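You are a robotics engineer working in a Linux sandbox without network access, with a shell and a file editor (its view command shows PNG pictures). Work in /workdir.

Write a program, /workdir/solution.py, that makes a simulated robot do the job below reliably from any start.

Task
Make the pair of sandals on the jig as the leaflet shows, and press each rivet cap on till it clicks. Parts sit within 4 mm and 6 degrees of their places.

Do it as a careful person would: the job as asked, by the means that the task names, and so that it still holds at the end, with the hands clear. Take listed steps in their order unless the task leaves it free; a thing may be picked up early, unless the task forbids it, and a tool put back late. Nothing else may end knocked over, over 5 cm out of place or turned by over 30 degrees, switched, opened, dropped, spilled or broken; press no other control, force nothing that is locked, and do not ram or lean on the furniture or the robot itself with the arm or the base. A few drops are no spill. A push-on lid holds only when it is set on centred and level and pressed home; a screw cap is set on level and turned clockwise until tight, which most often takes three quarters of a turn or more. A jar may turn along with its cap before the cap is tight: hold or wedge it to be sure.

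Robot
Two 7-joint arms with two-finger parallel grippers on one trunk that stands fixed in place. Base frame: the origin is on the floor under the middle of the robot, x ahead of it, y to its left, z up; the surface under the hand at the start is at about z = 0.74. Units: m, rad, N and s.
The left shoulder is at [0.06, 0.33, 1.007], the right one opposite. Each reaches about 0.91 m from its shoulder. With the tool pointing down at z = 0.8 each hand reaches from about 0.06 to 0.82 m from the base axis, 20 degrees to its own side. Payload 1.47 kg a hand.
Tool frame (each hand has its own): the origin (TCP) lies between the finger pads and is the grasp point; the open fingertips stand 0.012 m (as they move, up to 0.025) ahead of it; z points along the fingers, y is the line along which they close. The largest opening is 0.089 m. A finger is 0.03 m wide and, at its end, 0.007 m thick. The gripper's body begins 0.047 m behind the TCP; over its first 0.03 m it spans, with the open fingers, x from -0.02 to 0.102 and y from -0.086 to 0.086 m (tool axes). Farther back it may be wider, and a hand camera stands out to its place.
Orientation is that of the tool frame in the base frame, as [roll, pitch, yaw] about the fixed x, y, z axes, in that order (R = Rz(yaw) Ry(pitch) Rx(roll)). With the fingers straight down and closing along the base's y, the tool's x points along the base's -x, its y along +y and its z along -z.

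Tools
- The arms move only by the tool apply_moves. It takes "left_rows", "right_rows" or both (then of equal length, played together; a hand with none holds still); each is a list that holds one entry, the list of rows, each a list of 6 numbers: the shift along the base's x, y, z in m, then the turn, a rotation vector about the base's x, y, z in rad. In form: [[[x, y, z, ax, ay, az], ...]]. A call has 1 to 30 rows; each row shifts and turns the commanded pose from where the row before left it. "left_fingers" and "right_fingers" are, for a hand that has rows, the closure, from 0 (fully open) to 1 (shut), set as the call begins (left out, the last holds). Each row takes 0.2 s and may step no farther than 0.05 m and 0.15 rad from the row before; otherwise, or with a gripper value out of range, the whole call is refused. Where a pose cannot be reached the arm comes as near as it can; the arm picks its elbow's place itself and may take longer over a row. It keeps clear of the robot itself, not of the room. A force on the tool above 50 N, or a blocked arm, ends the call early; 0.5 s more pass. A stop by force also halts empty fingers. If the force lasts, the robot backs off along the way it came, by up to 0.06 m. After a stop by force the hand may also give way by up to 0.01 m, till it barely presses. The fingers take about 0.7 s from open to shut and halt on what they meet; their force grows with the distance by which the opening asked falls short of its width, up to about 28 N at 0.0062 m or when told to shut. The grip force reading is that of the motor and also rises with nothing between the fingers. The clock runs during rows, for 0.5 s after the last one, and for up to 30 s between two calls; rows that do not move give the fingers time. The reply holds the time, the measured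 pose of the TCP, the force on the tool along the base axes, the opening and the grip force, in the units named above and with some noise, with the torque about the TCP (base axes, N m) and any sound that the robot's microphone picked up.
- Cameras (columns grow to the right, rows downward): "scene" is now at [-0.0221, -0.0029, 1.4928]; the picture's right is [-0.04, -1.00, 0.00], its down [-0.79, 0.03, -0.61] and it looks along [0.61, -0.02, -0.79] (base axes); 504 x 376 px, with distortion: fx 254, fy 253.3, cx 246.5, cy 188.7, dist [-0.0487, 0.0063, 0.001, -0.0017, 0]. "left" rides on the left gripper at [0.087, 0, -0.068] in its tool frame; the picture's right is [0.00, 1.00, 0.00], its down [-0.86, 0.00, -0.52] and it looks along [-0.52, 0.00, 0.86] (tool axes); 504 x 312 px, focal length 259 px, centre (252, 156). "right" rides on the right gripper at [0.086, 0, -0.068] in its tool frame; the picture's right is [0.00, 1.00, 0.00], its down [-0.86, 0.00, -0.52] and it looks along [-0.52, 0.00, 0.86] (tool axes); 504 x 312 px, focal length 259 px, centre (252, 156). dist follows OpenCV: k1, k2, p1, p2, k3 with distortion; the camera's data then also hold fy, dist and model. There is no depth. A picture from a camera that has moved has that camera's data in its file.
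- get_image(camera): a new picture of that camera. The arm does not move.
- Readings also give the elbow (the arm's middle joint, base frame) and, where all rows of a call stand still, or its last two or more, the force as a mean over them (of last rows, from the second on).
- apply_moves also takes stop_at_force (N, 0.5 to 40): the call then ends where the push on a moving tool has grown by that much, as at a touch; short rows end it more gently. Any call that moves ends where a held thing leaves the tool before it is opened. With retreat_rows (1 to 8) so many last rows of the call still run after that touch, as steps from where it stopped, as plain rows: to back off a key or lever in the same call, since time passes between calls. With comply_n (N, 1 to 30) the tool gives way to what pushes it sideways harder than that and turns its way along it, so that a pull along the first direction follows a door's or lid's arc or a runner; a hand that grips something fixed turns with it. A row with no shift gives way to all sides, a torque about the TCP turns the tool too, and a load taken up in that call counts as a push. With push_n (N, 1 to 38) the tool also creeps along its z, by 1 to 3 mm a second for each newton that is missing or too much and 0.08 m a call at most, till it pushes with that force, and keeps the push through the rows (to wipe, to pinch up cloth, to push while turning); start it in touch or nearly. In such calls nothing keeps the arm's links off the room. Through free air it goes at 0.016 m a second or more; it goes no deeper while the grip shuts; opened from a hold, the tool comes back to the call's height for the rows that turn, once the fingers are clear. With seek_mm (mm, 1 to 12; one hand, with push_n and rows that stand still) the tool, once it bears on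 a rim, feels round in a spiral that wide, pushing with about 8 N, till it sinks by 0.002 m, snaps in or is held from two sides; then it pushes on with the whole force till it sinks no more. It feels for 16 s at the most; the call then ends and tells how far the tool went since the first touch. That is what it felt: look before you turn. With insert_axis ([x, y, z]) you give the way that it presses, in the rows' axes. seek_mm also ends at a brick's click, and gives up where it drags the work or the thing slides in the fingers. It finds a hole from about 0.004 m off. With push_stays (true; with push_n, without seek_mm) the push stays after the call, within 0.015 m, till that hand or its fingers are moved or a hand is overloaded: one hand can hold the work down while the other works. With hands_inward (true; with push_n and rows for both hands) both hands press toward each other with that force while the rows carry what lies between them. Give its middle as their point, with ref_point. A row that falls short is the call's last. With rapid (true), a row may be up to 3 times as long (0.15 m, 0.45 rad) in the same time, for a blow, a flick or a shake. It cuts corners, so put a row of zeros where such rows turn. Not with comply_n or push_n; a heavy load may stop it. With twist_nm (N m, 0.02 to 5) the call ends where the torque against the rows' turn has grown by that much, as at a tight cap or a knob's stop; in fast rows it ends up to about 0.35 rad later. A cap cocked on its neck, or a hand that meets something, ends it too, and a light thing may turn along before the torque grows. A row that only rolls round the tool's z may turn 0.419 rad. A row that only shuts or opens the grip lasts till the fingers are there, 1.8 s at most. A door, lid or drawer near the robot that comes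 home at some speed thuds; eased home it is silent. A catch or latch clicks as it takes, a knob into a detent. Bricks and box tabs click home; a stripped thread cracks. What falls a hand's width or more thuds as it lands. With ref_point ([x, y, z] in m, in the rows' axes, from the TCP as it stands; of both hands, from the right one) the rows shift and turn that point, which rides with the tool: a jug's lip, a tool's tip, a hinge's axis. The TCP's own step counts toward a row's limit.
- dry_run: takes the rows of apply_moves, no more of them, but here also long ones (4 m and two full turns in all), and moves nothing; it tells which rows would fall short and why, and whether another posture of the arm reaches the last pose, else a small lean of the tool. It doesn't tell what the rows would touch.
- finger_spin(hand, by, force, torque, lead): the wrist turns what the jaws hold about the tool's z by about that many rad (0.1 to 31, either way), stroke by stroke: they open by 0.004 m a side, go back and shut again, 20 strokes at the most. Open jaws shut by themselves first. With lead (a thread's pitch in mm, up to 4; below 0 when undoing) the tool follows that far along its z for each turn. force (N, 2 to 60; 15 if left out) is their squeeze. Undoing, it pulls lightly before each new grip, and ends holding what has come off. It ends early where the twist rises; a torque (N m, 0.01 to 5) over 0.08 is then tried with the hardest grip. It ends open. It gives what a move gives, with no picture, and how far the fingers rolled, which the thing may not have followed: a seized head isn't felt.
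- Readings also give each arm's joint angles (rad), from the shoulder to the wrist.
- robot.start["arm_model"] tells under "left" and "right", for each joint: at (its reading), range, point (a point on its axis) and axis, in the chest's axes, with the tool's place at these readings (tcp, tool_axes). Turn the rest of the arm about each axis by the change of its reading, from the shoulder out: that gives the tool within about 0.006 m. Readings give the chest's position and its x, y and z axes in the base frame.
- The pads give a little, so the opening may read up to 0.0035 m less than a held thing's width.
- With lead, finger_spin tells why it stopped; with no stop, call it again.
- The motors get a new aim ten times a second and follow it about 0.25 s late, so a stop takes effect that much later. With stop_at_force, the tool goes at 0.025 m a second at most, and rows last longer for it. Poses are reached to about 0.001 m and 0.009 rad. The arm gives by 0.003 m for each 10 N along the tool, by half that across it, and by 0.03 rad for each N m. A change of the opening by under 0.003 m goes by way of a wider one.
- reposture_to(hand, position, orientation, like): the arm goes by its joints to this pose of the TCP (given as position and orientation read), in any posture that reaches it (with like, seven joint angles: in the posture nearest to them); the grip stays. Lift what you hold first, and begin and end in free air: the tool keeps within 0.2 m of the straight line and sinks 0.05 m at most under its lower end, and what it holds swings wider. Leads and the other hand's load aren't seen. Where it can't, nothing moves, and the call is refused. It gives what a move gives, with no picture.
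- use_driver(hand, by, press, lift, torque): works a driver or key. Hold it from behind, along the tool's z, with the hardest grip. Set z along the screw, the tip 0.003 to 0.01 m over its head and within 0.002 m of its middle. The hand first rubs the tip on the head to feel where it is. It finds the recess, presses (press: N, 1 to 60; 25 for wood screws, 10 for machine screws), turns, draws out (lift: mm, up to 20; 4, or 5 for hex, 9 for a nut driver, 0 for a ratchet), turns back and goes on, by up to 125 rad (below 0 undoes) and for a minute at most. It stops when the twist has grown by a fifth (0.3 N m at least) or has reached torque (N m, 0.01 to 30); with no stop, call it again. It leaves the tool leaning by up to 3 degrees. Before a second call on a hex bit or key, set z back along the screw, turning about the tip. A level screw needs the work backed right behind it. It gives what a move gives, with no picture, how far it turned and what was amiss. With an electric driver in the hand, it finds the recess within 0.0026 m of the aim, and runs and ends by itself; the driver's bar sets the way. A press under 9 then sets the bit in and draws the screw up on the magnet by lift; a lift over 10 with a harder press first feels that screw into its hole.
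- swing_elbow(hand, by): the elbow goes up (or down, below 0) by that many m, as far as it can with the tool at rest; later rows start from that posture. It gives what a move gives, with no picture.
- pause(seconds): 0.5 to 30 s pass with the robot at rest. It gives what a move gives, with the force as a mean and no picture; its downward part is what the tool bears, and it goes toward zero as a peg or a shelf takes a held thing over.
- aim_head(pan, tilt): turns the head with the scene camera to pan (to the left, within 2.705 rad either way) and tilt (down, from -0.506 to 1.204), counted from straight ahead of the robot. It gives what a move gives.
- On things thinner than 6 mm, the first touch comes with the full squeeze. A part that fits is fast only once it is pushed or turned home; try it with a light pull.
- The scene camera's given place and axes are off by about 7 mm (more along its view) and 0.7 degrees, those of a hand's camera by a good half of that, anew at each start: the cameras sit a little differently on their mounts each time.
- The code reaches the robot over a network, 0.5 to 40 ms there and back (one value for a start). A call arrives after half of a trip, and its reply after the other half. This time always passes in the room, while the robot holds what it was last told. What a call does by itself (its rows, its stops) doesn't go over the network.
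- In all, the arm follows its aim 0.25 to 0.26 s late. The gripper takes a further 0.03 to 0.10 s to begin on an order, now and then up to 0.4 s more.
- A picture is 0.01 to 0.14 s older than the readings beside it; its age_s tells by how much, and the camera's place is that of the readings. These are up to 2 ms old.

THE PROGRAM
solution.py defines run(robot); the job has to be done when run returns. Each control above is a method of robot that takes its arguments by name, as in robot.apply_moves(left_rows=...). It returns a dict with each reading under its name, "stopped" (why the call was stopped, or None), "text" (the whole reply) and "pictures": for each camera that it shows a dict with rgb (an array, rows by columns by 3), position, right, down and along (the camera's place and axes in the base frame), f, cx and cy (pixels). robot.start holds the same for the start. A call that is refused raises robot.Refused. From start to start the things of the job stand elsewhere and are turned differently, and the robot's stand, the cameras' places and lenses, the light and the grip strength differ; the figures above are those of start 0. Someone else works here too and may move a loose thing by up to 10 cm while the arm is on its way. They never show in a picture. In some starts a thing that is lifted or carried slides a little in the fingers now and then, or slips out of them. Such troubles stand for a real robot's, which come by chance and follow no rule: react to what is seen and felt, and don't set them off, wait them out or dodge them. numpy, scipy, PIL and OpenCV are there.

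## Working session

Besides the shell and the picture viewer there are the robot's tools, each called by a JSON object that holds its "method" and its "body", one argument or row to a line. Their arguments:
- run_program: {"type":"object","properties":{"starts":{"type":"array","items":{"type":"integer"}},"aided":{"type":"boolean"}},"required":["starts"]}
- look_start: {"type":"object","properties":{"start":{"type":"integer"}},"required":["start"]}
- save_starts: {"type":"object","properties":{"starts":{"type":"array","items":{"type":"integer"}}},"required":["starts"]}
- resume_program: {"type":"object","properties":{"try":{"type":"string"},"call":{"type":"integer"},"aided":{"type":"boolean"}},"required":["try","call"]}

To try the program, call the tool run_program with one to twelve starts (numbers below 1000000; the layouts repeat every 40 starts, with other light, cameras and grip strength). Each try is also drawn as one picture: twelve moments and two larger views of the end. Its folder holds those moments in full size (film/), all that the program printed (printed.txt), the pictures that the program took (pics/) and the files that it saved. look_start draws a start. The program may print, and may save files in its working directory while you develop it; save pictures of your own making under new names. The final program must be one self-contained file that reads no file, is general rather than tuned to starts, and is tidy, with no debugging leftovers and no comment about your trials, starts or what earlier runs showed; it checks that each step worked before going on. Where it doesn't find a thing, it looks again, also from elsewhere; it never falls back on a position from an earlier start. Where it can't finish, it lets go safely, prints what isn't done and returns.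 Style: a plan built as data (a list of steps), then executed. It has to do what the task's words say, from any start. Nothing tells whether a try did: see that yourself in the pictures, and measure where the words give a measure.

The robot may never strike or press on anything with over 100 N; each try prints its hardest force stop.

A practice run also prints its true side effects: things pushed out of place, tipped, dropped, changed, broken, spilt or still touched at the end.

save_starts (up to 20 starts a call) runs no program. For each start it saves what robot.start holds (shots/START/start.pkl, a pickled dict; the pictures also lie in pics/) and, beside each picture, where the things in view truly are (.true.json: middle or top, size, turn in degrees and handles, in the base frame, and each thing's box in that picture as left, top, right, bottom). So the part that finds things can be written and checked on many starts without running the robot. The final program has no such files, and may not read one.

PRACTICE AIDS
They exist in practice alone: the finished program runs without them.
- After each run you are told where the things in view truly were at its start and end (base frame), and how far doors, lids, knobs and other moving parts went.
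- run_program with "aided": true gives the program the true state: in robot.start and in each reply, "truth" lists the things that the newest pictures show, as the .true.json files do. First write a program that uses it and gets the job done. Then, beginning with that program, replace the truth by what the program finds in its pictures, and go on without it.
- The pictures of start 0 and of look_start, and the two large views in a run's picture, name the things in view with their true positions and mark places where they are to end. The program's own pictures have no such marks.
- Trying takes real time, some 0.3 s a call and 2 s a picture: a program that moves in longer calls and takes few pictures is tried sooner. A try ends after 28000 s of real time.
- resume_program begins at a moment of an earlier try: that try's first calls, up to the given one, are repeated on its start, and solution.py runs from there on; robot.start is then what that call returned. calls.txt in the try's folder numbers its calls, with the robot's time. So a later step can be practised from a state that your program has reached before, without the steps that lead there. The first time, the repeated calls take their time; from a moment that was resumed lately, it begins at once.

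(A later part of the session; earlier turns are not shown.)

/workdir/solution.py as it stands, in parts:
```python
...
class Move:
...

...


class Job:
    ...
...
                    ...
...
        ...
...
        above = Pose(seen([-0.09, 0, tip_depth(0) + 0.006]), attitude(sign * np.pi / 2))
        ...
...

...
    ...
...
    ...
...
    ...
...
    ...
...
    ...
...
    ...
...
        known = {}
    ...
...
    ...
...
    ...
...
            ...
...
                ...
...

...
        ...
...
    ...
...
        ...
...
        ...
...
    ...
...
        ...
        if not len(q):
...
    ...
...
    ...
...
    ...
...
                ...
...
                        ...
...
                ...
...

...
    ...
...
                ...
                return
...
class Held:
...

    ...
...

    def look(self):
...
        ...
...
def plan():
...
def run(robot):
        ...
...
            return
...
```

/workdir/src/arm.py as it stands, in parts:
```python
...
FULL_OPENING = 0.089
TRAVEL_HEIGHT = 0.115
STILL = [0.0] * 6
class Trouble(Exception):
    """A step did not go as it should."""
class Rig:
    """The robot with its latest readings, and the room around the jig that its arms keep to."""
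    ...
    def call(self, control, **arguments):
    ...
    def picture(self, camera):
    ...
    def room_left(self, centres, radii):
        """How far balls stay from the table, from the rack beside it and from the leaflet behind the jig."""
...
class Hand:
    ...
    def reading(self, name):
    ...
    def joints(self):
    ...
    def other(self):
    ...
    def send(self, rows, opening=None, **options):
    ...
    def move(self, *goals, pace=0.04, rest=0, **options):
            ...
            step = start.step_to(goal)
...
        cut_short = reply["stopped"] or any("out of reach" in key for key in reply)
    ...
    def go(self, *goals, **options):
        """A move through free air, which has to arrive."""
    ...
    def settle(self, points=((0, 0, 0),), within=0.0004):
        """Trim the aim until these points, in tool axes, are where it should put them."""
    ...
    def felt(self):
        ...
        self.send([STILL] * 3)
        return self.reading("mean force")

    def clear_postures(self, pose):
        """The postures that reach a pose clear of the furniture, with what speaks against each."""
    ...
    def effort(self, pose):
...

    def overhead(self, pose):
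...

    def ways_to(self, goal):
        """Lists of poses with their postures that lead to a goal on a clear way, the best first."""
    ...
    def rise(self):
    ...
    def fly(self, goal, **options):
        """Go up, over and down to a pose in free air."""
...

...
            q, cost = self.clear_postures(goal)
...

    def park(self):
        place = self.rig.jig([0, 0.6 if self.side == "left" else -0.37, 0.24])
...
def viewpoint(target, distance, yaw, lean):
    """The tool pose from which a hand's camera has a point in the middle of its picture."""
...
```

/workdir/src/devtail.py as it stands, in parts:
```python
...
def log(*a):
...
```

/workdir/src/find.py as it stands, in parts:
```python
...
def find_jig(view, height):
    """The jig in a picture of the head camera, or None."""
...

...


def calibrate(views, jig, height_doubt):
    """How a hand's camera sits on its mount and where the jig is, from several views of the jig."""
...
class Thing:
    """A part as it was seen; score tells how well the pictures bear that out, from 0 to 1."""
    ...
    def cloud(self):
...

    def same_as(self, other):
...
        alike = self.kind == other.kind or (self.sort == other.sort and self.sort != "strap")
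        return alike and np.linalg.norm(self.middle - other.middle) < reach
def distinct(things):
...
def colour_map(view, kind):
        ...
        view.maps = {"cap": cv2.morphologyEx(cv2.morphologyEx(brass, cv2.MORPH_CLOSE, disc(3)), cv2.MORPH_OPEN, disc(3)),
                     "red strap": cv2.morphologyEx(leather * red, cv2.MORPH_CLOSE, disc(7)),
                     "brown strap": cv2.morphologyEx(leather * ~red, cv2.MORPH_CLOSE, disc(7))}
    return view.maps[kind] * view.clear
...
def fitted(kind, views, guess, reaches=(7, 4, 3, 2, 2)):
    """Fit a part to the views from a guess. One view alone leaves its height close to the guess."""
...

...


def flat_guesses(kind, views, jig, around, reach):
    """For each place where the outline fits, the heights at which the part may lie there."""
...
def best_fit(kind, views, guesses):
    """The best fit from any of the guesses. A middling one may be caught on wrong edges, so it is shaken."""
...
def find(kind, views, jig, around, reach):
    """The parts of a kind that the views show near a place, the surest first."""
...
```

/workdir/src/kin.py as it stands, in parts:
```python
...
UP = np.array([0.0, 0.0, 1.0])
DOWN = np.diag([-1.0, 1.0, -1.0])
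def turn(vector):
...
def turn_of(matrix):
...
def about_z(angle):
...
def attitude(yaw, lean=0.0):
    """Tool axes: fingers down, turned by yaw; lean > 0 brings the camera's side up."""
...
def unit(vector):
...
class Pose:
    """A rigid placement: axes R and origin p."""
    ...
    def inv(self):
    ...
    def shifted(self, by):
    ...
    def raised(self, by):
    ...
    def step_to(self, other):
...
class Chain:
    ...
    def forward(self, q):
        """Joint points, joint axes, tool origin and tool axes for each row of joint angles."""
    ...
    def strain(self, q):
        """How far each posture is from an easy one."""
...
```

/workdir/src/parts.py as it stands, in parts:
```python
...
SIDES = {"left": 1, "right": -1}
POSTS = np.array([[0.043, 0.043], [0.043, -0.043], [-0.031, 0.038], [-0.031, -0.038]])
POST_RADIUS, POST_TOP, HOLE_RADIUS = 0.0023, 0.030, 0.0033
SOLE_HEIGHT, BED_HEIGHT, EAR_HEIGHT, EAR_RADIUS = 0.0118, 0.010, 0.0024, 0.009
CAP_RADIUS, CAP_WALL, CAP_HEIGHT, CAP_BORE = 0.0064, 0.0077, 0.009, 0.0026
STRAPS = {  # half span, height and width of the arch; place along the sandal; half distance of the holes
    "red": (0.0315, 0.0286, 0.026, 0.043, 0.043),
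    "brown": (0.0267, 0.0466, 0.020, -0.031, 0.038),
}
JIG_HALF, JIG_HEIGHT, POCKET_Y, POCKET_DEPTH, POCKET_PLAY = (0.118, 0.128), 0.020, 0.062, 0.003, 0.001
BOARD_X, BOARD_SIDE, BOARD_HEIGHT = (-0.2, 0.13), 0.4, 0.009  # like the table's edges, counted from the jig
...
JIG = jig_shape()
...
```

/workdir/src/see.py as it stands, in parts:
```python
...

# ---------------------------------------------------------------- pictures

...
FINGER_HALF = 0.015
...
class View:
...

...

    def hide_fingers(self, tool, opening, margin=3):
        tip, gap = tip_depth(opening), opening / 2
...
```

```bash
cd /workdir; ls src; cat > src/grip.py <<'E'
from arm import *

# ---------------------------------------------------------------- ways to hold a part

HEEL_X, HEEL_WIDTH = -0.064, 0.0508
TIPPING_LEAN = 1.22


class Grasp:
    """A tool pose on a part, the part's width between the fingers, and what speaks against it."""

    def __init__(self, part, tip, axes, width, cost=0.0, fit_to_seat=True):
        self.tool = part @ Pose(np.array(tip) - axes[:, 2] * tip_depth(width), axes)
        self.hold = self.tool.inv() @ part
        self.width, self.cost, self.fit_to_seat = width, cost, fit_to_seat
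        self.opening = min(width + (0.012 if width < 0.02 else 0.016), FULL_OPENING)


def is_upright(thing):
    return thing.pose.tilt < 0.75


def flat_grasps(thing):
    """Across the heel, where the sides are parallel; a sole is held above the part that sinks into its pocket."""
    low = POCKET_DEPTH + 0.0015 if thing.sort == "sole" else 0.002
    return [Grasp(thing.pose, [HEEL_X, 0, low + FINGER_HALF * abs(lean)], attitude(yaw, lean), HEEL_WIDTH,
                  cost + 10 * abs(lean)) for yaw, cost in ((np.pi, 0.0), (0.0, 0.8)) for lean in (0, 0.12, -0.12)]


def strap_grasps(thing):
    """Across the band at its crown. One that lies on its side is taken across its legs, to be tipped up."""
    span, height, width = STRAPS[thing.kind.split()[0]][:3]
    if is_upright(thing):
        return [Grasp(thing.pose, [0, 0, height - 0.012], attitude(yaw, lean), width, 5 * abs(lean))
                for yaw in (np.pi / 2, -np.pi / 2) for lean in (0, 0.2, -0.2)]
    part = thing.pose if thing.pose.R[2, 0] > 0 else thing.pose @ Pose(R=about_z(np.pi))
    lean = 0.3
    tip = [0.003 - width / 2 + FINGER_HALF * np.sin(lean), 0, 0.004 + FINGER_HALF * np.cos(lean)]
    return [Grasp(part, tip, attitude(0, np.pi / 2 - lean), 2 * span, fit_to_seat=False)]


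def cap_grasps(thing):
    """Near the fingers' edge, since a post stands close to its strap; nearer still for tipping a cap over."""
    width, yaws, centre = 2 * CAP_RADIUS, np.radians(np.arange(0, 360, 22.5)), thing.pose.p
    if is_upright(thing):
        return [Grasp(Pose(centre, about_z(yaw)), [inset - FINGER_HALF, 0, 0.0025 - CAP_WALL / 2 + rise],
                      attitude(0, lean), width, cost, lean == 0)
                for yaw in yaws for inset, lean, rise, cost in
                ((0.007, 0, 0, 0), (0.0045, 0, 0, 0.7), (0.005, 0.2, 0.001, 1.0))]
    if thing.pose.tilt > 2.4:
        return [Grasp(Pose(centre, about_z(yaw) @ DOWN), [FINGER_HALF - 0.005, 0, CAP_HEIGHT - CAP_WALL / 2 - 0.0017],
                      np.eye(3), width, fit_to_seat=False) for yaw in yaws]
    dome = unit(thing.pose.R[:, 2] * [1, 1, 0])
    return [Grasp(Pose(centre, np.c_[UP, np.cross(dome, UP), dome]), [0.002 - CAP_RADIUS, 0, FINGER_HALF - 0.004],
                  attitude(0, np.pi / 2), width, fit_to_seat=False)]


def grasps(thing):
    return {"cap": cap_grasps, "strap": strap_grasps}.get(thing.sort, flat_grasps)(thing)


def hand_boxes(opening, width):
    """Boxes round the gripper, in tool axes, while it closes from an opening to a width."""
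    tip, half = tip_depth(width), opening / 2
    return np.array([[[-FINGER_HALF, -half - 0.007, tip - 0.02], [FINGER_HALF, half + 0.007, tip]],
                     [[-0.016, -half - 0.012, tip - 0.05], [0.016, half + 0.012, tip - 0.017]],
                     [[-0.02, -half - 0.04, -0.05], [0.02, half + 0.04, tip - 0.042]],
                     [[-0.02, -0.086, -0.077], [0.102, 0.086, -0.047]],
                     [[-0.042, -0.045, -0.3], [0.045, 0.045, -0.077]]])


def hand_room(tool, grasp, cloud):
    """How far the gripper stays from the nearest of these points."""
    points = tool.inv()(cloud[np.linalg.norm(cloud - tool.p, axis=1) < 0.32])[:, None]
    low, high = hand_boxes(grasp.opening, grasp.width).transpose(1, 0, 2)
    return np.maximum(low - points, points - high).max(-1).min(initial=1.0)


def bore_contrast(view, pose):
    """How much darker the middle of a cap's end is than the ring round it; None unless that end is seen."""
    if unit(view.eye.p - pose.p) @ -pose.R[:, 2] < 0.4:
        return None
    light = [view.sample(view.rgb, view.project(pose(np.c_[circle([0, 0], radius), np.full(24, -0.004)]))) @ LUMA
             for radius in (0.65 * CAP_BORE, 1.5 * CAP_BORE)]
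    return float(np.percentile(np.log((light[1] + 10) / (light[0] + 10)), 35))


def with_open_end_found(cap, views):
    """The cap's pose turned so that its z points away from the end that shows a bore."""
    poses = [cap.pose, cap.pose @ Pose(R=DOWN)]
    contrasts = [[value for value in (bore_contrast(view, pose) for view in views) if value is not None]
                 for pose in poses]
    log("      bore", np.round(cap.pose.R[:, 2], 2), [np.round(c, 2) for c in contrasts])
    evidence = [np.mean(values) if values else 0.08 for values in contrasts]
    return Thing(cap.kind, poses[int(np.argmax(evidence))], cap.score)
E
python3 - <<'E'
s=open('src/find.py').read()
s=s.replace('''        reach = {"cap": 0.011, "strap": 0.03}.get(self.sort, 0.06)
''','''        reach = {"cap": 0.011, "strap": 0.04}.get(self.sort, 0.06)
''')
s=s.replace('''        return self.pose(self.shape.corners)
''','''        return self.pose(np.r_[self.shape.corners, self.shape.points[::2]])
''')
open('src/find.py','w').write(s)
s=open('src/arm.py').read()
a=s.index("    def overhead(self"); b=s.index("    def ways_to")
s=s[:a]+'''    def overhead(self, pose):
        """The pose at travelling height, drawn in where the arm would be at full stretch."""
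        above = pose.raised(max(0.0, self.rig.jig.p[2] + TRAVEL_HEIGHT - pose.p[2]))
        out = (above.p - 0.25 * above.R[:, 2] - self.chain.points[0]) * [1, 1, 0]
        return above.shifted(-unit(out) * np.clip(np.linalg.norm(out) - 0.69, 0, above.p[2] - pose.p[2]))

'''+s[b:]
s=s.replace('''    def park(self):''','''    def reach(self, goal, **options):
        """Go to a pose in free air: straight if it is close by, else by way of the travelling height."""
        step = self.aim.step_to(goal)
        if np.linalg.norm(step[:3]) < 0.13 and np.linalg.norm(step[3:]) < 0.5:
            q, cost = self.clear_postures(goal)
            if len(q) and np.abs(q[cost < cost.min() + 1] - self.joints).max(1).min() < 0.8:
                between = Pose(np.r_[goal.p[:2], max(goal.p[2], self.aim.p[2])], goal.R)
                return self.go(Pose(np.r_[self.aim.p[:2], between.p[2]], self.aim.R), between, goal, rest=1, **options)
        self.fly(goal, **options)

    def park(self):''')
s=s.replace('''            count = int(max(np.linalg.norm(step[:3]) / pace, np.linalg.norm(step[3:]) / 0.14)) + 1
            rows += [step / count] * count
        reply = self.send(rows + [STILL] * rest, **options)''','''            count = int(np.ceil(max(np.linalg.norm(step[:3]) / pace, np.linalg.norm(step[3:]) / 0.14) - 1e-6))
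            rows += [step / max(count, 1)] * count
        reply = self.send((rows or [STILL]) + [STILL] * rest, **options)''')
open('src/arm.py','w').write(s)
E
cat > src/job.py <<'E'
from grip import *

# ---------------------------------------------------------------- the work

ENTRY = {"sole": POCKET_DEPTH, "footbed": POST_TOP - SOLE_HEIGHT, "strap": POST_TOP - SOLE_HEIGHT - BED_HEIGHT,
         "cap": POST_TOP - SOLE_HEIGHT - BED_HEIGHT - EAR_HEIGHT}  # how far each part sinks onto its seat


class Move:
    """Which hand takes a thing, how, and where the tool then goes: to the seat or to a free spot."""

    def __init__(self, hand, thing, grasp, goal, to_seat):
        self.hand, self.thing, self.grasp, self.goal, self.to_seat = hand, thing, grasp, goal, to_seat


class Job:
    def __init__(self, robot):
        self.rig = Rig(robot)
        self.hands = self.rig.hands
        self.loose, self.built = [], {}
        self.sandals = {side: Pose([0, sign * POCKET_Y, -POCKET_DEPTH]) for side, sign in SIDES.items()}
        self.jigs, self.held, self.surveys = {}, None, 0

    # ------------------------------------------------------------ getting to know the bench

    def locate_jig(self):
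        height = 0.74 + BOARD_HEIGHT + JIG_HEIGHT
        jig = find_jig(View(self.rig.robot.start["pictures"]["scene"]), height)
        for pan, tilt in ((0.0, 0.9), (0.3, 0.8), (-0.3, 1.0)):
            if jig is None:
                for hand in self.hands.values():
                    hand.go(Pose([0.4, SIDES[hand.side] * 0.36, 1.05], hand.aim.R))
                self.rig.call("aim_head", pan=pan, tilt=tilt)
                jig = find_jig(self.rig.picture("scene"), height)
        if jig is None:
            raise Trouble("the jig is nowhere to be seen")
        self.rig.jig = Pose(np.r_[jig.p[:2], height], about_z(jig.yaw))

    def calibrate(self, side):
        """Learn a hand camera's colours and mounting from views of the jig, and the jig's height by touch."""
        hand, sign, views = self.hands[side], SIDES[side], []
        hand.other.park()
        for yaw, lean, distance, aside in ((np.pi / 2, 0.4, 0.2, 0.06), (np.pi, 0.0, 0.25, -0.07),
                                           (-np.pi / 2, 0.1, 0.25, 0.07), (0.3, -0.15, 0.2, -0.06)):
            target = self.rig.jig.p + about_z(sign * yaw) @ [0, sign * aside, 0]
            poses = (viewpoint(target, distance, sign * yaw, lean - less) for less in (0, 0.2, 0.4))
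            for pose in islice((pose for pose in poses if np.isfinite(hand.effort(pose))), 1):
                hand.fly(pose)
                views.append(hand.look())
        hand.gains = white_balance(views, self.rig.jig)
        _, seen, share = calibrate([view.balance(hand.gains).correct(np.zeros(7)) for view in views], self.rig.jig, 0.02)
        if share < 0.7:
            raise Trouble(f"the {side} camera does not make out the jig")
        above = Pose(seen([-0.09, 0, tip_depth(0) + 0.006]), attitude(sign * np.pi / 2))
        hand.fly(above.raised(0.02))
        hand.go(above, opening=0.0, rest=3)
        touched = hand.move(above.raised(-0.012), pace=0.001, stop_at_force=2.5)["stopped"]
        height = hand.pose.p[2] - tip_depth(0)
        hand.move(hand.overhead(above), opening=FULL_OPENING)
        if not touched or abs(height - seen.p[2]) > 0.004:
            raise Trouble(f"the {side} hand does not feel the jig where it sees it")
        hand.mount, self.jigs[side], share = calibrate(views, Pose(np.r_[seen.p[:2], height], seen.R), 2e-5)
        self.rig.jig = self.jigs[side]
        log("calibrated", side, np.round(hand.mount * 1e3, 1), np.round(self.rig.jig.p, 4), round(self.rig.jig.yaw, 4), round(share, 2))

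    def survey(self, kinds=tuple(SHAPES)):
        """Look over the table for loose parts; each survey looks from somewhere else than the last."""
        found, jig = [], self.rig.jig
        aside, yaw = ((0.245, 0.0), (0.17, 0.5), (0.3, -0.4))[self.surveys % 3]
        self.surveys += 1
        for hand in self.hands.values():
            hand.rise()
        for hand in sorted(self.hands.values(), key=lambda hand: abs(hand.pose.p[1])):
            sign, views = SIDES[hand.side], []
            for x, lean in ((0.0, 0.35), (-0.11, 0.2)):
                hand.fly(Pose(jig([x, sign * aside, 0.235]), attitude(np.pi + sign * yaw, lean)), opening=FULL_OPENING)
                views.append(hand.look())
            for kind in sorted(kinds, key=lambda kind: kind == "cap"):
                for group in [views] if kind.split()[-1] in ("sole", "footbed") else [[view] for view in views]:
                    found += self.loose_in(kind, group, jig([0, sign * 0.22, 0]), 0.32, found)
        self.loose = [thing for thing in self.loose if thing.kind not in kinds] + distinct(found)
        log("survey", [(t.kind, round(t.score, 2), np.round(t.middle, 3).tolist(), int(np.degrees(t.pose.tilt))) for t in self.loose])

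    def loose_in(self, kind, views, around, reach, others=()):
        """The parts of a kind in the views, without those that are built in, and without posts taken for caps."""
        things = find(kind, views, self.rig.jig, around, reach)
        if kind == "cap":
            soles = [thing for thing in [*self.built.values(), *self.loose, *others] if thing.sort == "sole"]
            posts = [views[-1].project(sole.pose(np.c_[POSTS, np.full(4, z)])) for sole in soles for z in (0.018, 0.028)]
            things = [cap for cap in things if all(
                np.linalg.norm(pixels - views[-1].project(cap.pose.p), axis=1).min() * np.linalg.norm(
                    cap.pose.p - views[-1].eye.p) / views[-1].focal[0] > 0.007 for pixels in posts)]
        return [thing for thing in things if not any(thing.same_as(part) for part in self.built.values())]

    def obstacles(self, but=None):
        """Points on everything that stands on the table."""
        board = np.array([[BOARD_X[0], BOARD_SIDE], [BOARD_X[0], -BOARD_SIDE],
                          [BOARD_X[1], -BOARD_SIDE], [BOARD_X[1], BOARD_SIDE]])
        rim = resample(board, 0.004)[0]
        fixed = self.rig.jig(np.r_[JIG.points, np.c_[rim, np.full(len(rim), -JIG_HEIGHT)]])
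        return np.concatenate([fixed] + [thing.cloud for thing in [*self.loose, *self.built.values()] if thing is not but])

    # ------------------------------------------------------------ choosing a move

    def seats(self, kind, side, post, jig):
        """The poses in which a part sits right on a sandal."""
        sandal, sort = jig @ self.sandals[side], kind.split()[-1]
        if sort == "cap":
            height = SOLE_HEIGHT + BED_HEIGHT + EAR_HEIGHT + CAP_WALL / 2
            return [sandal @ Pose([*POSTS[post], height], about_z(-np.sign(POSTS[post, 1]) * np.pi / 2))]
        if sort == "strap":
            place = [STRAPS[kind.split()[0]][3], 0, SOLE_HEIGHT + BED_HEIGHT]
            return [sandal @ Pose(place, about_z(yaw)) for yaw in (0, np.pi)]
        return [sandal.raised(SOLE_HEIGHT if sort == "footbed" else 0)]

    def takings(self, thing, to_seat):
        """The ways to take a thing that are clear of its neighbours, as (cost, hand, grasp), the cheapest first."""
        cloud, ways = self.obstacles(thing), []
        for grasp in grasps(thing):
            room = hand_room(grasp.tool, grasp, cloud)
            for hand in self.hands.values() if room > -0.0005 and (grasp.fit_to_seat or not to_seat) else ():
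                step = hand.aim.step_to(grasp.tool)
                near = np.linalg.norm(step[:3]) < 0.2
                cost = grasp.cost + 2 * ramp(room, 0.004, 0) + (0.5 * np.linalg.norm(step[3:]) if near else 1.6)
                if np.linalg.norm((grasp.tool.p - hand.chain.points[0])[:2]) < 0.8:
                    ways.append((cost, hand, grasp))
        return sorted(ways, key=lambda way: way[0])

    def cheapest(self, thing, to_seat, goals):
        """The easiest move of a thing; goals(hand, grasp) gives the cost and the tool pose at its far end."""
        best, least = None, np.inf
        for cost, hand, grasp in self.takings(thing, to_seat):
            if cost < least:
                cost += max(hand.effort(grasp.tool), hand.effort(grasp.tool.raised(0.05)))
            if cost < least:
                more, goal = goals(hand, grasp)
                more += 0.1 * np.linalg.norm(turn_of(goal.R @ grasp.tool.R.T)) if goal else 0
                if cost + more < least:
                    best, least = Move(hand, thing, grasp, goal, to_seat), cost + more
        return best

    def choose(self, thing, seats):
        """Straight to the seat if a hand can do that, else to a free spot from which one can."""
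        known = {}

        def at_seat(hand, grasp):
            tools = [seat @ grasp.hold.inv() for seat in seats]
            key = (hand.side, *np.round(tools[0].p, 2), *np.round(tools[0].R[:, 0], 2))
            if key not in known:
                known[key] = [max(hand.effort(tool), hand.effort(tool.raised(0.04))) for tool in tools]
            return min(zip(known[key], tools), key=lambda way: way[0])

        def at_spot(hand, grasp):
            key = (hand.side, *np.round(grasp.hold.p, 3), *np.round(grasp.hold.R[2], 1))
            if key not in known:
                known[key] = self.free_spot(hand, thing, grasp, seats[0].p, not is_upright(thing))
            return known[key]

        return (is_upright(thing) and self.cheapest(thing, True, at_seat)) or self.cheapest(thing, False, at_spot)

    def free_spot(self, hand, thing, grasp, seat, tip_over):
        """The cost and the tool pose of setting a held thing down on the board, handy for going on to its seat."""
        jig, cloud = self.rig.jig, self.obstacles(thing)
        skin, ways = grasp.hold(thing.shape.corners), []
        shoulder = min((each.chain.points[0] for each in self.hands.values()), key=lambda p: np.linalg.norm(p - seat))
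        standing = cKDTree(cloud[:, :2])
        for yaw in np.radians(np.arange(0, 360, 30)):
            R = attitude(yaw, TIPPING_LEAN) if tip_over else about_z(yaw) @ grasp.hold.R.T
            body = skin @ R.T
            for x, y in product((-0.16, -0.11, -0.04, 0.03), np.arange(-0.32, 0.33, 0.04)):
                place = jig([x, y, -JIG_HEIGHT])
                tool = Pose(place - np.r_[body[:, :2].mean(0), body[:, 2].min()], R)
                apart = standing.query(tool(skin)[::3, :2])[0].min()
                reach = np.linalg.norm((place - shoulder)[:2])
                if floor_under(jig, place) < jig.p[2] and apart > 0.018 and 0.27 < reach < 0.64:
                    ways.append((2 * np.linalg.norm(place - thing.middle) + 2 * ramp(apart, 0.05, 0.018), tool))
        best = (np.inf, None)
        clear = (way for way in sorted(ways, key=lambda way: way[0]) if hand_room(way[1], grasp, cloud) > 0.004)
        for count, (cost, tool) in enumerate(clear):
            if cost > best[0] or count > (60 if best[1] else 200):
                break
            cost += hand.effort(tool)
            if cost < best[0] and np.isfinite(hand.effort(hand.overhead(tool))):
                best = (cost, tool)
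        return best

    # ------------------------------------------------------------ handling

    def hover(self, move):
        """Over the grasp, with the fingertips above the thing."""
        tips = move.grasp.tool([[x, 0, tip_depth(move.grasp.opening)] for x in (-FINGER_HALF, FINGER_HALF)])
        return move.grasp.tool.raised(move.thing.cloud[:, 2].max() + 0.02 - tips[:, 2].min())

    def approach(self, thing, seats):
        """Look at a thing from two sides and end over it, ready to take it; it may have been moved meanwhile."""
        views, confirmed = [], False
        for _ in range(7):
            move = self.choose(thing, seats)
            if move is None:
                raise Trouble(f"no hand can take the {thing.kind} where it lies")
            hand, hover = move.hand, self.hover(move)
            step = hand.aim.step_to(hover)
            if confirmed and np.linalg.norm(step[:3]) < 0.02 and np.linalg.norm(step[3:]) < 0.45:
                return move
            hand.other.park()
            if not views or (not confirmed and np.linalg.norm(views[-1].tool.p - hover.p) < 0.04):
                asides = [hand.overhead(hover).shifted(hover.R @ [x, y, 0]) for x, y in
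                          ((-0.03, 0.06), (-0.03, -0.06), (-0.06, 0), (0.03, 0))]
                hover = min(asides, key=lambda pose: round(min(hand.effort(pose), 99), 0))
                hand.reach(hover, opening=FULL_OPENING)
            else:
                hand.reach(hover, opening=max(move.grasp.opening, 0.05))
            views.append(hand.look())
            thing, confirmed = self.find_again(thing, views)
            if not confirmed:
                del views[:-1]
        raise Trouble(f"the {thing.kind} is not seen clearly")

    def find_again(self, thing, views):
        """The thing in the newest view, and whether the view before bears that out."""
        def nearest(some, reach):
            seen = self.loose_in(thing.kind, some, thing.middle, reach)
            if thing.sort != "cap":
                seen = distinct(seen + [best_fit(thing.kind, some, [thing.pose])])
            others = [other for other in self.loose if other is not thing]
            seen = [each for each in seen if each.score > 0.4 and (
                each.same_as(thing) or not any(each.same_as(other) and each.kind == other.kind for other in others))]
            return min(seen, key=lambda each: np.linalg.norm(each.middle - thing.middle), default=None)

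        both = nearest(views[-2:], 0.04) if len(views) > 1 else None
        confirmed = both is not None and all(
            agreement(both, view) > 0.5 for view in views[-2:])
        seen = both if confirmed else nearest(views[-1:], 0.15)
        self.loose.remove(thing)
        if seen is None:
            raise Trouble(f"the {thing.kind} is no longer where it was")
        if seen.sort == "cap":
            seen = with_open_end_found(seen, views if confirmed else views[-1:])
        self.loose.append(seen)
        log("   seen", seen.kind, round(seen.score, 2), np.round(seen.middle, 4), "tilt", int(np.degrees(seen.pose.tilt)), "confirmed" if confirmed else "", both and [round(agreement(both, v), 2) for v in views[-2:]])
        return seen, confirmed

    def take(self, move):
        hand, grasp = move.hand, move.grasp
        hand.go(self.hover(move), opening=grasp.opening, rest=2)
        hand.settle(within=0.001)
        if hand.move(grasp.tool, pace=0.005, stop_at_force=6, rest=1)["stopped"]:
            raise Trouble(f"the fingers met something on their way down to the {move.thing.kind}")
        hand.settle(within=0.0007)
        hold = hand.pose.inv() @ grasp.tool @ grasp.hold
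        hand.send([STILL] * 4, opening=0.0)
        if abs(hand.opening - grasp.width + 0.001) > 0.004:
            raise Trouble(f"the fingers did not close on the {move.thing.kind} as they should")
        self.loose.remove(move.thing)
        self.held = Held(hand, move.thing.kind, Pose(hold.p * [1, 0, 1] + grasp.hold.p * [0, 1, 0], grasp.hold.R), grasp)
        hand.go(grasp.tool.raised(0.02), pace=0.01, rest=1)
        self.held.look()

    def carry(self, goal):
        """Bring the held thing over a pose, in a straight line and no higher than it has to go."""
        hand, start = self.held.hand, self.held.hand.aim
        q, cost = hand.clear_postures(goal.raised(0.04))
        if not len(q):
            raise Trouble(f"the {hand.side} hand cannot bring the {self.held.kind} there")
        end = q[(cost + 0.08 * np.abs(q - hand.joints).sum(1)).argmin()]
        across = hand.chain.forward(np.linspace(hand.joints, end, 24))[3][:, :, 1]
        sweep = np.diff(np.unwrap(np.arctan2(across[:, 1], across[:, 0]))).sum()
        rest = turn_of(about_z(-sweep) @ goal.R @ start.R.T)
        count = int(max(np.linalg.norm(goal.p - start.p) / 0.03, abs(sweep) / 0.13)) + 2
        tips = box_corners((-FINGER_HALF, FINGER_HALF), (-0.035, 0.035), (tip_depth(hand.opening),))
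        skin = np.r_[self.held.pose(SHAPES[self.held.kind].corners), tips]
        outline = np.r_[skin, hand.chain.HAND_BALLS[:, :3]]
        sizes = np.r_[np.zeros(len(skin)), hand.chain.HAND_BALLS[:, 3]]
        for delay in (0.0, 0.4, 0.8):
            path = [Pose(start.p + share * (goal.p - start.p), about_z(sweep * turned) @ turn(rest * turned) @ start.R)
                    for share in np.linspace(0, 1, count) for turned in [ramp(share, delay, 1)]]
            if min(self.rig.room_left(pose.raised(0.05)(outline), sizes) for pose in path[1:]) > 0.005:
                break
        cloud, heights = self.obstacles(), []
        for pose in path:
            near = cKDTree(pose(skin)[:, :2]).query(cloud[:, :2], distance_upper_bound=0.04)[0] < 1
            level = max(cloud[near, 2].max(initial=0) + 0.014, self.rig.jig.p[2] + 0.022)
            heights.append(level - (skin @ pose.R.T)[:, 2].min())
        heights = maximum_filter1d(heights, 3)
        path = [Pose(np.r_[pose.p[:2], height], pose.R) for pose, height in zip(path, heights)]
        reply = hand.move(*path, rest=1, pace=0.035)
        self.held.check(reply)
        if np.linalg.norm(hand.pose.step_to(path[-1])) > 0.02 or hand.chain.strain(hand.joints[None])[0] > cost.min() + 1.5:
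            hand.fly(path[-1])

    def set_down(self, goal):
        """Lower the held thing till it touches, and let go."""
        hand = self.held.hand
        hand.go(goal.raised(0.008), rest=1)
        self.held.check(hand.move(goal.raised(-0.012), pace=0.0015, stop_at_force=2.5))
        thing = Thing(self.held.kind, hand.pose @ self.held.pose)
        self.let_go()
        self.loose.append(Thing(thing.kind, at_rest(thing.pose)))

    def let_go(self):
        hand, self.held = self.held.hand, None
        hand.send([STILL] * 3, opening=min(hand.opening + 0.012, FULL_OPENING))
        hand.move(hand.aim.shifted(0.015 * (UP - hand.aim.R[:, 2])), pace=0.015)

    def put_aside(self, move):
        """Set the held thing down on a free spot; one that did not stand right is tipped over on the way."""
        held, tip_over = self.held, not is_upright(move.thing)
        if tip_over:
            held.hand.fly(move.goal.raised(0.05))
        else:
            self.carry(move.goal)
        held.look()
        lowest = (move.goal @ held.pose)(SHAPES[held.kind].corners)[:, 2].min()
        self.set_down(move.goal.raised(self.rig.jig.p[2] - JIG_HEIGHT - lowest))

    def seat(self, move, side, post):
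        """Put the held part on its seat, looking at both just before."""
        held, hand, sort = self.held, move.hand, move.thing.sort
        self.carry(move.goal)
        keys = {"sole": POSTS * [2.2, 0], "footbed": POSTS, "strap": POSTS[:2] * [0, 1], "cap": np.zeros((1, 2))}[sort]
        lined_up = False
        for _ in range(8):
            view = held.look()
            jig = self.jig_in(view, hand)
            seats = self.seats(held.kind, side, post, jig)
            goal = min((seat @ held.pose.inv() for seat in seats), key=lambda tool: np.linalg.norm(hand.aim.step_to(tool)))
            ready = goal.raised(ENTRY[sort] + 0.003)
            lined_up = np.linalg.norm(hand.aim.step_to(ready) * [1, 1, 1, 0.1, 0.1, 0.1]) < 0.003
            hand.go(Pose(np.r_[ready.p[:2], max(ready.p[2], hand.aim.p[2])], ready.R), ready, pace=0.02, rest=1)
            if lined_up:
                hand.settle(held.pose(np.c_[keys, np.zeros(len(keys))]))
                reply = hand.move(goal.raised(-0.003), pace=0.0015, stop_at_force=5)
                held.check(reply)
                gap = hand.pose.p[2] - goal.p[2]
                log("   inserted gap %.1f" % (gap * 1e3), np.round(goal.step_to(hand.pose) * 1e3, 1))
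                if sort == "cap":
                    for k in range(12):
                        reply = hand.send([[0, 0, -0.001, 0, 0, 0], STILL, STILL])
                        log("   press %.1f" % ((hand.pose.p[2] - goal.p[2]) * 1e3), hand.reading("mean force"))
                        if hand.reading("mean force")[2] > 30 or "click" in reply["text"]:
                            log(reply["text"][:600])
                            break
                    hand.aim = hand.pose
                    hand.send([[0, 0, 0.001 * k, 0, 0, 0], STILL])
                    gap = hand.pose.p[2] - goal.p[2]
                if gap < 0.0015:
                    self.let_go()
                    return goal @ held.pose
                hand.go(ready, pace=0.01, rest=1)
        raise Trouble(f"the {held.kind} does not go onto its seat")

    def jig_in(self, view, hand):
        """The jig as this view shows it, which takes out most of what the arm's readings are off by."""
        jig = self.jigs[hand.side]
        for part in self.built.values():
            view.hide_shape(part.shape, part.pose)
        seen, share = fit_pose([view], JIG, jig, np.r_[4e-4, 4e-4, 5e-5, 1e-4, 1e-4, 0.002], (3, 2))
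        log("   jig", np.round(jig.step_to(seen) * 1e3, 1), round(share, 2))
        return seen if share > 0.6 else jig

    def check_seated(self, hand, kind, seat, side):
        view = hand.look()
        thing = fitted(kind, [view], seat, (4, 3, 2, 2))
        off = seat.step_to(thing.pose)
        log("   check", kind, round(thing.score, 2), np.round(off * 1e3, 1))
        if thing.sort == "sole":
            self.built[kind] = thing
            found = self.jig_in(view, hand).inv() @ thing.pose
            self.sandals[side] = Pose(np.r_[found.p[:2], -POCKET_DEPTH], about_z(found.yaw))
            log("   sandal", np.round(found.p * 1e3, 1), round(found.yaw, 4))
        return thing

    def fit(self, kind, side, post=None):
        """One step of the leaflet: a part goes onto a sandal."""
        for attempt in range(6):
            try:
                candidates = [thing for thing in self.loose if thing.kind == kind]
                if not candidates:
                    self.survey()
                    continue
                thing = max(candidates, key=lambda thing: SIDES[side] * thing.middle[1])
                move = self.approach(thing, self.seats(kind, side, post, self.rig.jig))
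                log("move", move.hand.side, kind, "seat" if move.to_seat else "aside", np.round(move.goal.p, 3))
                self.take(move)
                if not move.to_seat:
                    self.put_aside(move)
                    continue
                seat = self.seat(move, side, post)
                move.hand.go(move.hand.aim.raised(0.02), opening=FULL_OPENING if post is None else 0.03, rest=1)
                self.built[kind, side, post] = self.check_seated(move.hand, kind, seat, side)
                self.built.pop(kind, None)
                return
            except Trouble as trouble:
                print("trouble:", trouble)
                log("TROUBLE", trouble)
                raise


def at_rest(pose):
    """The pose with the axis that is nearest to upright set upright."""
    axis = max(np.r_[pose.R.T, -pose.R.T], key=lambda axis: axis[2])
    return Pose(pose.p, turn(unit(np.cross(axis, UP)) * np.arccos(min(axis[2], 1))) @ pose.R)


class Held:
    """A part in a hand, with its pose in the tool's axes."""

    def __init__(self, hand, kind, pose, grasp):
        self.hand, self.kind, self.pose, self.grasp = hand, kind, pose, grasp

    def check(self, reply):
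        if self.hand.opening < 0.6 * self.grasp.width:
            raise Trouble(f"the {self.kind} slipped out of the fingers")

    def look(self):
        """Measure how the part sits in the fingers. Gives the view, with the part marked as hiding what is behind."""
        view, shape = self.hand.look(), SHAPES[self.kind]
        spread = np.r_[0.003, 3e-4, 2e-4, 0.003, 0.02, 0.003] if self.kind == "cap" else np.r_[0.003, 5e-4, 0.002, 0.02, 0.05, 0.02]
        pose, share = fit_pose([view], shape, self.pose, spread, (6, 4, 3, 2, 2), [view.tool])
        log("   held", self.kind, round(share, 2), np.round(self.pose.step_to(pose) * 1e3, 1), np.round(pose.p * 1e3, 1))
        if share < 0.4:
            raise Trouble(f"the {self.kind} is not seen in the fingers")
        self.pose = pose
        view.hide_shape(shape, view.tool @ pose)
        return view


def plan():
    steps = [("find the jig", Job.locate_jig)]
    steps += [(f"set up the {side} camera", Job.calibrate, side) for side in ("right", "left")]
    steps += [("look over the parts", Job.survey)]
    for part in ("{} sole", "{} footbed", "red strap", "brown strap"):
        steps += [(f"{part.format(side)} on the {side} sandal", Job.fit, part.format(side), side) for side in SIDES]
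    steps += [(f"cap {post + 1} of the {side} sandal", Job.fit, "cap", side, post) for side in SIDES for post in range(4)]
    return steps


def run(robot):
    job = Job(robot)
    for name, action, *arguments in plan():
        log("==", name)
        try:
            action(job, *arguments)
        except Trouble as trouble:
            print("not done:", name, trouble)
            return
E
python3 - <<'E'
s=open('src/job.py').read()
s=s.replace("from grip import *\n","from grip import *\nfrom itertools import islice, product\nfrom scipy.ndimage import maximum_filter1d\n")
open('src/job.py','w').write(s)
s=open('src/see.py').read()
s=s.replace("    def hide_fingers(",'''    def hide_shape(self, shape, pose, margin=3):
        self.clear[cv2.dilate(shape.silhouette(self, pose), np.ones((2 * margin + 1,) * 2)) > 0] = 0

    def hide_fingers(''')
open('src/see.py','w').write(s)
s=open('src/find.py').read()
s=s.replace("def calibrate(views",'''def white_balance(views, jig):
    """The gains that give the board round the jig the colour of wood."""
    x, y = np.meshgrid(np.arange(-0.19, 0.12, 0.005), np.arange(-0.2, 0.2, 0.005))
    points = jig(np.stack([x, y, np.full_like(x, -JIG_HEIGHT)], -1)[(x < -0.15) | (np.abs(y) > 0.16)])
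    colours = np.concatenate([view.sample(view.raw, pixels)[view.shows(pixels)]
                              for view in views for pixels in [view.project(points)]])
    gains = WOOD / np.median(colours / (colours[:, 1:2] + 1), 0)
    return gains / gains[1]


def calibrate(views''')
s=s.replace("def flat_guesses",'''def agreement(thing, view):
    """How well one view shows a part where it is thought to be, from 0 to 1."""
    index, found, normals, weights = match_edges(view, thing.shape, thing.pose, 2)
    misses = ((view.project(thing.pose(thing.shape.points[index])) - found) * normals).sum(1)
    return float(np.sum(weights * ramp(np.abs(misses), 2.2, 1.2)) / max(len(index), 10))


def flat_guesses''')
open('src/find.py','w').write(s)
E
python3 build.py grip,job dev
```

```text
arm.py
devtail.py
find.py
job0.py
job1.py
kin.py
parts.py
see.py
1572 lines
```

{"method": "run_program", "body": {
  "starts": [5]
}}

```text
start 5: the program ran to its end; ended at 234 s after 175 calls; force stops 0; side effects: none; picture: runs/012_start5/film.png
truly, at the start (base frame, m): left-foot sandal sole middle [0.55, 0.21, 0.764], turned -90.0 degrees; left-foot cork footbed middle [0.57, 0.403, 0.754], turned -25.0 degrees; red toe strap middle [0.348, 0.403, 0.759], turned 26.0 degrees; brown instep strap middle [0.39, 0.21, 0.772], turned -90.0 degrees; right-foot sandal sole middle [0.55, -0.2, 0.764], turned -90.0 degrees; right-foot cork footbed middle [0.559, -0.396, 0.754], turned 141.0 degrees; red toe strap middle [0.39, -0.332, 0.763], turned -90.0 degrees; brown instep strap middle [0.372, -0.223, 0.772], turned -22.0 degrees; rivet cap middle [0.329, 0.024, 0.745], turned 69.0 degrees; rivet cap middle [0.359, 0.252, 0.754], turned -24.0 degrees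; rivet cap middle [0.431, -0.33, 0.754], turned -157.0 degrees; sandal jig middle [0.54, 0.005, 0.759], turned -90.0 degrees; sandal making board middle [0.505, 0.005, 0.744], turned -90.0 degrees; blue sock middle [0.756, -0.419, 0.743]
truly, at the end (base frame, m): left-foot sandal sole middle [0.541, 0.066, 0.782], turned -90.0 degrees; left-foot cork footbed middle [0.542, 0.065, 0.784], turned -90.0 degrees; red toe strap middle [0.348, 0.403, 0.759], turned 26.0 degrees; brown instep strap middle [0.39, 0.21, 0.772], turned -90.0 degrees; right-foot sandal sole middle [0.539, -0.056, 0.78], turned -90.0 degrees; right-foot cork footbed middle [0.539, -0.056, 0.782], turned -90.0 degrees; red toe strap middle [0.39, -0.332, 0.763], turned -90.0 degrees; brown instep strap middle [0.372, -0.223, 0.772], turned -22.0 degrees; rivet cap middle [0.324, 0.11, 0.745], turned -163.0 degrees; rivet cap middle [0.368, -0.125, 0.754], turned 136.0 degrees; rivet cap middle [0.314, -0.087, 0.745], turned 136.0 degrees; rivet cap middle [0.329, 0.024, 0.745], turned 69.0 degrees; rivet cap middle [0.359, 0.252, 0.754], turned -24.0 degrees; sandal making board middle [0.505, 0.005, 0.744], turned -90.0 degrees; sandal jig middle [0.54, 0.005, 0.759], turned -90.0 degrees; sandal leaflet middle [0.84, -0.013, 0.873], turned -95.0 degrees
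trouble: no hand can take the red strap where it lies
not done: red strap on the left sandal no hand can take the red strap where it lies
```

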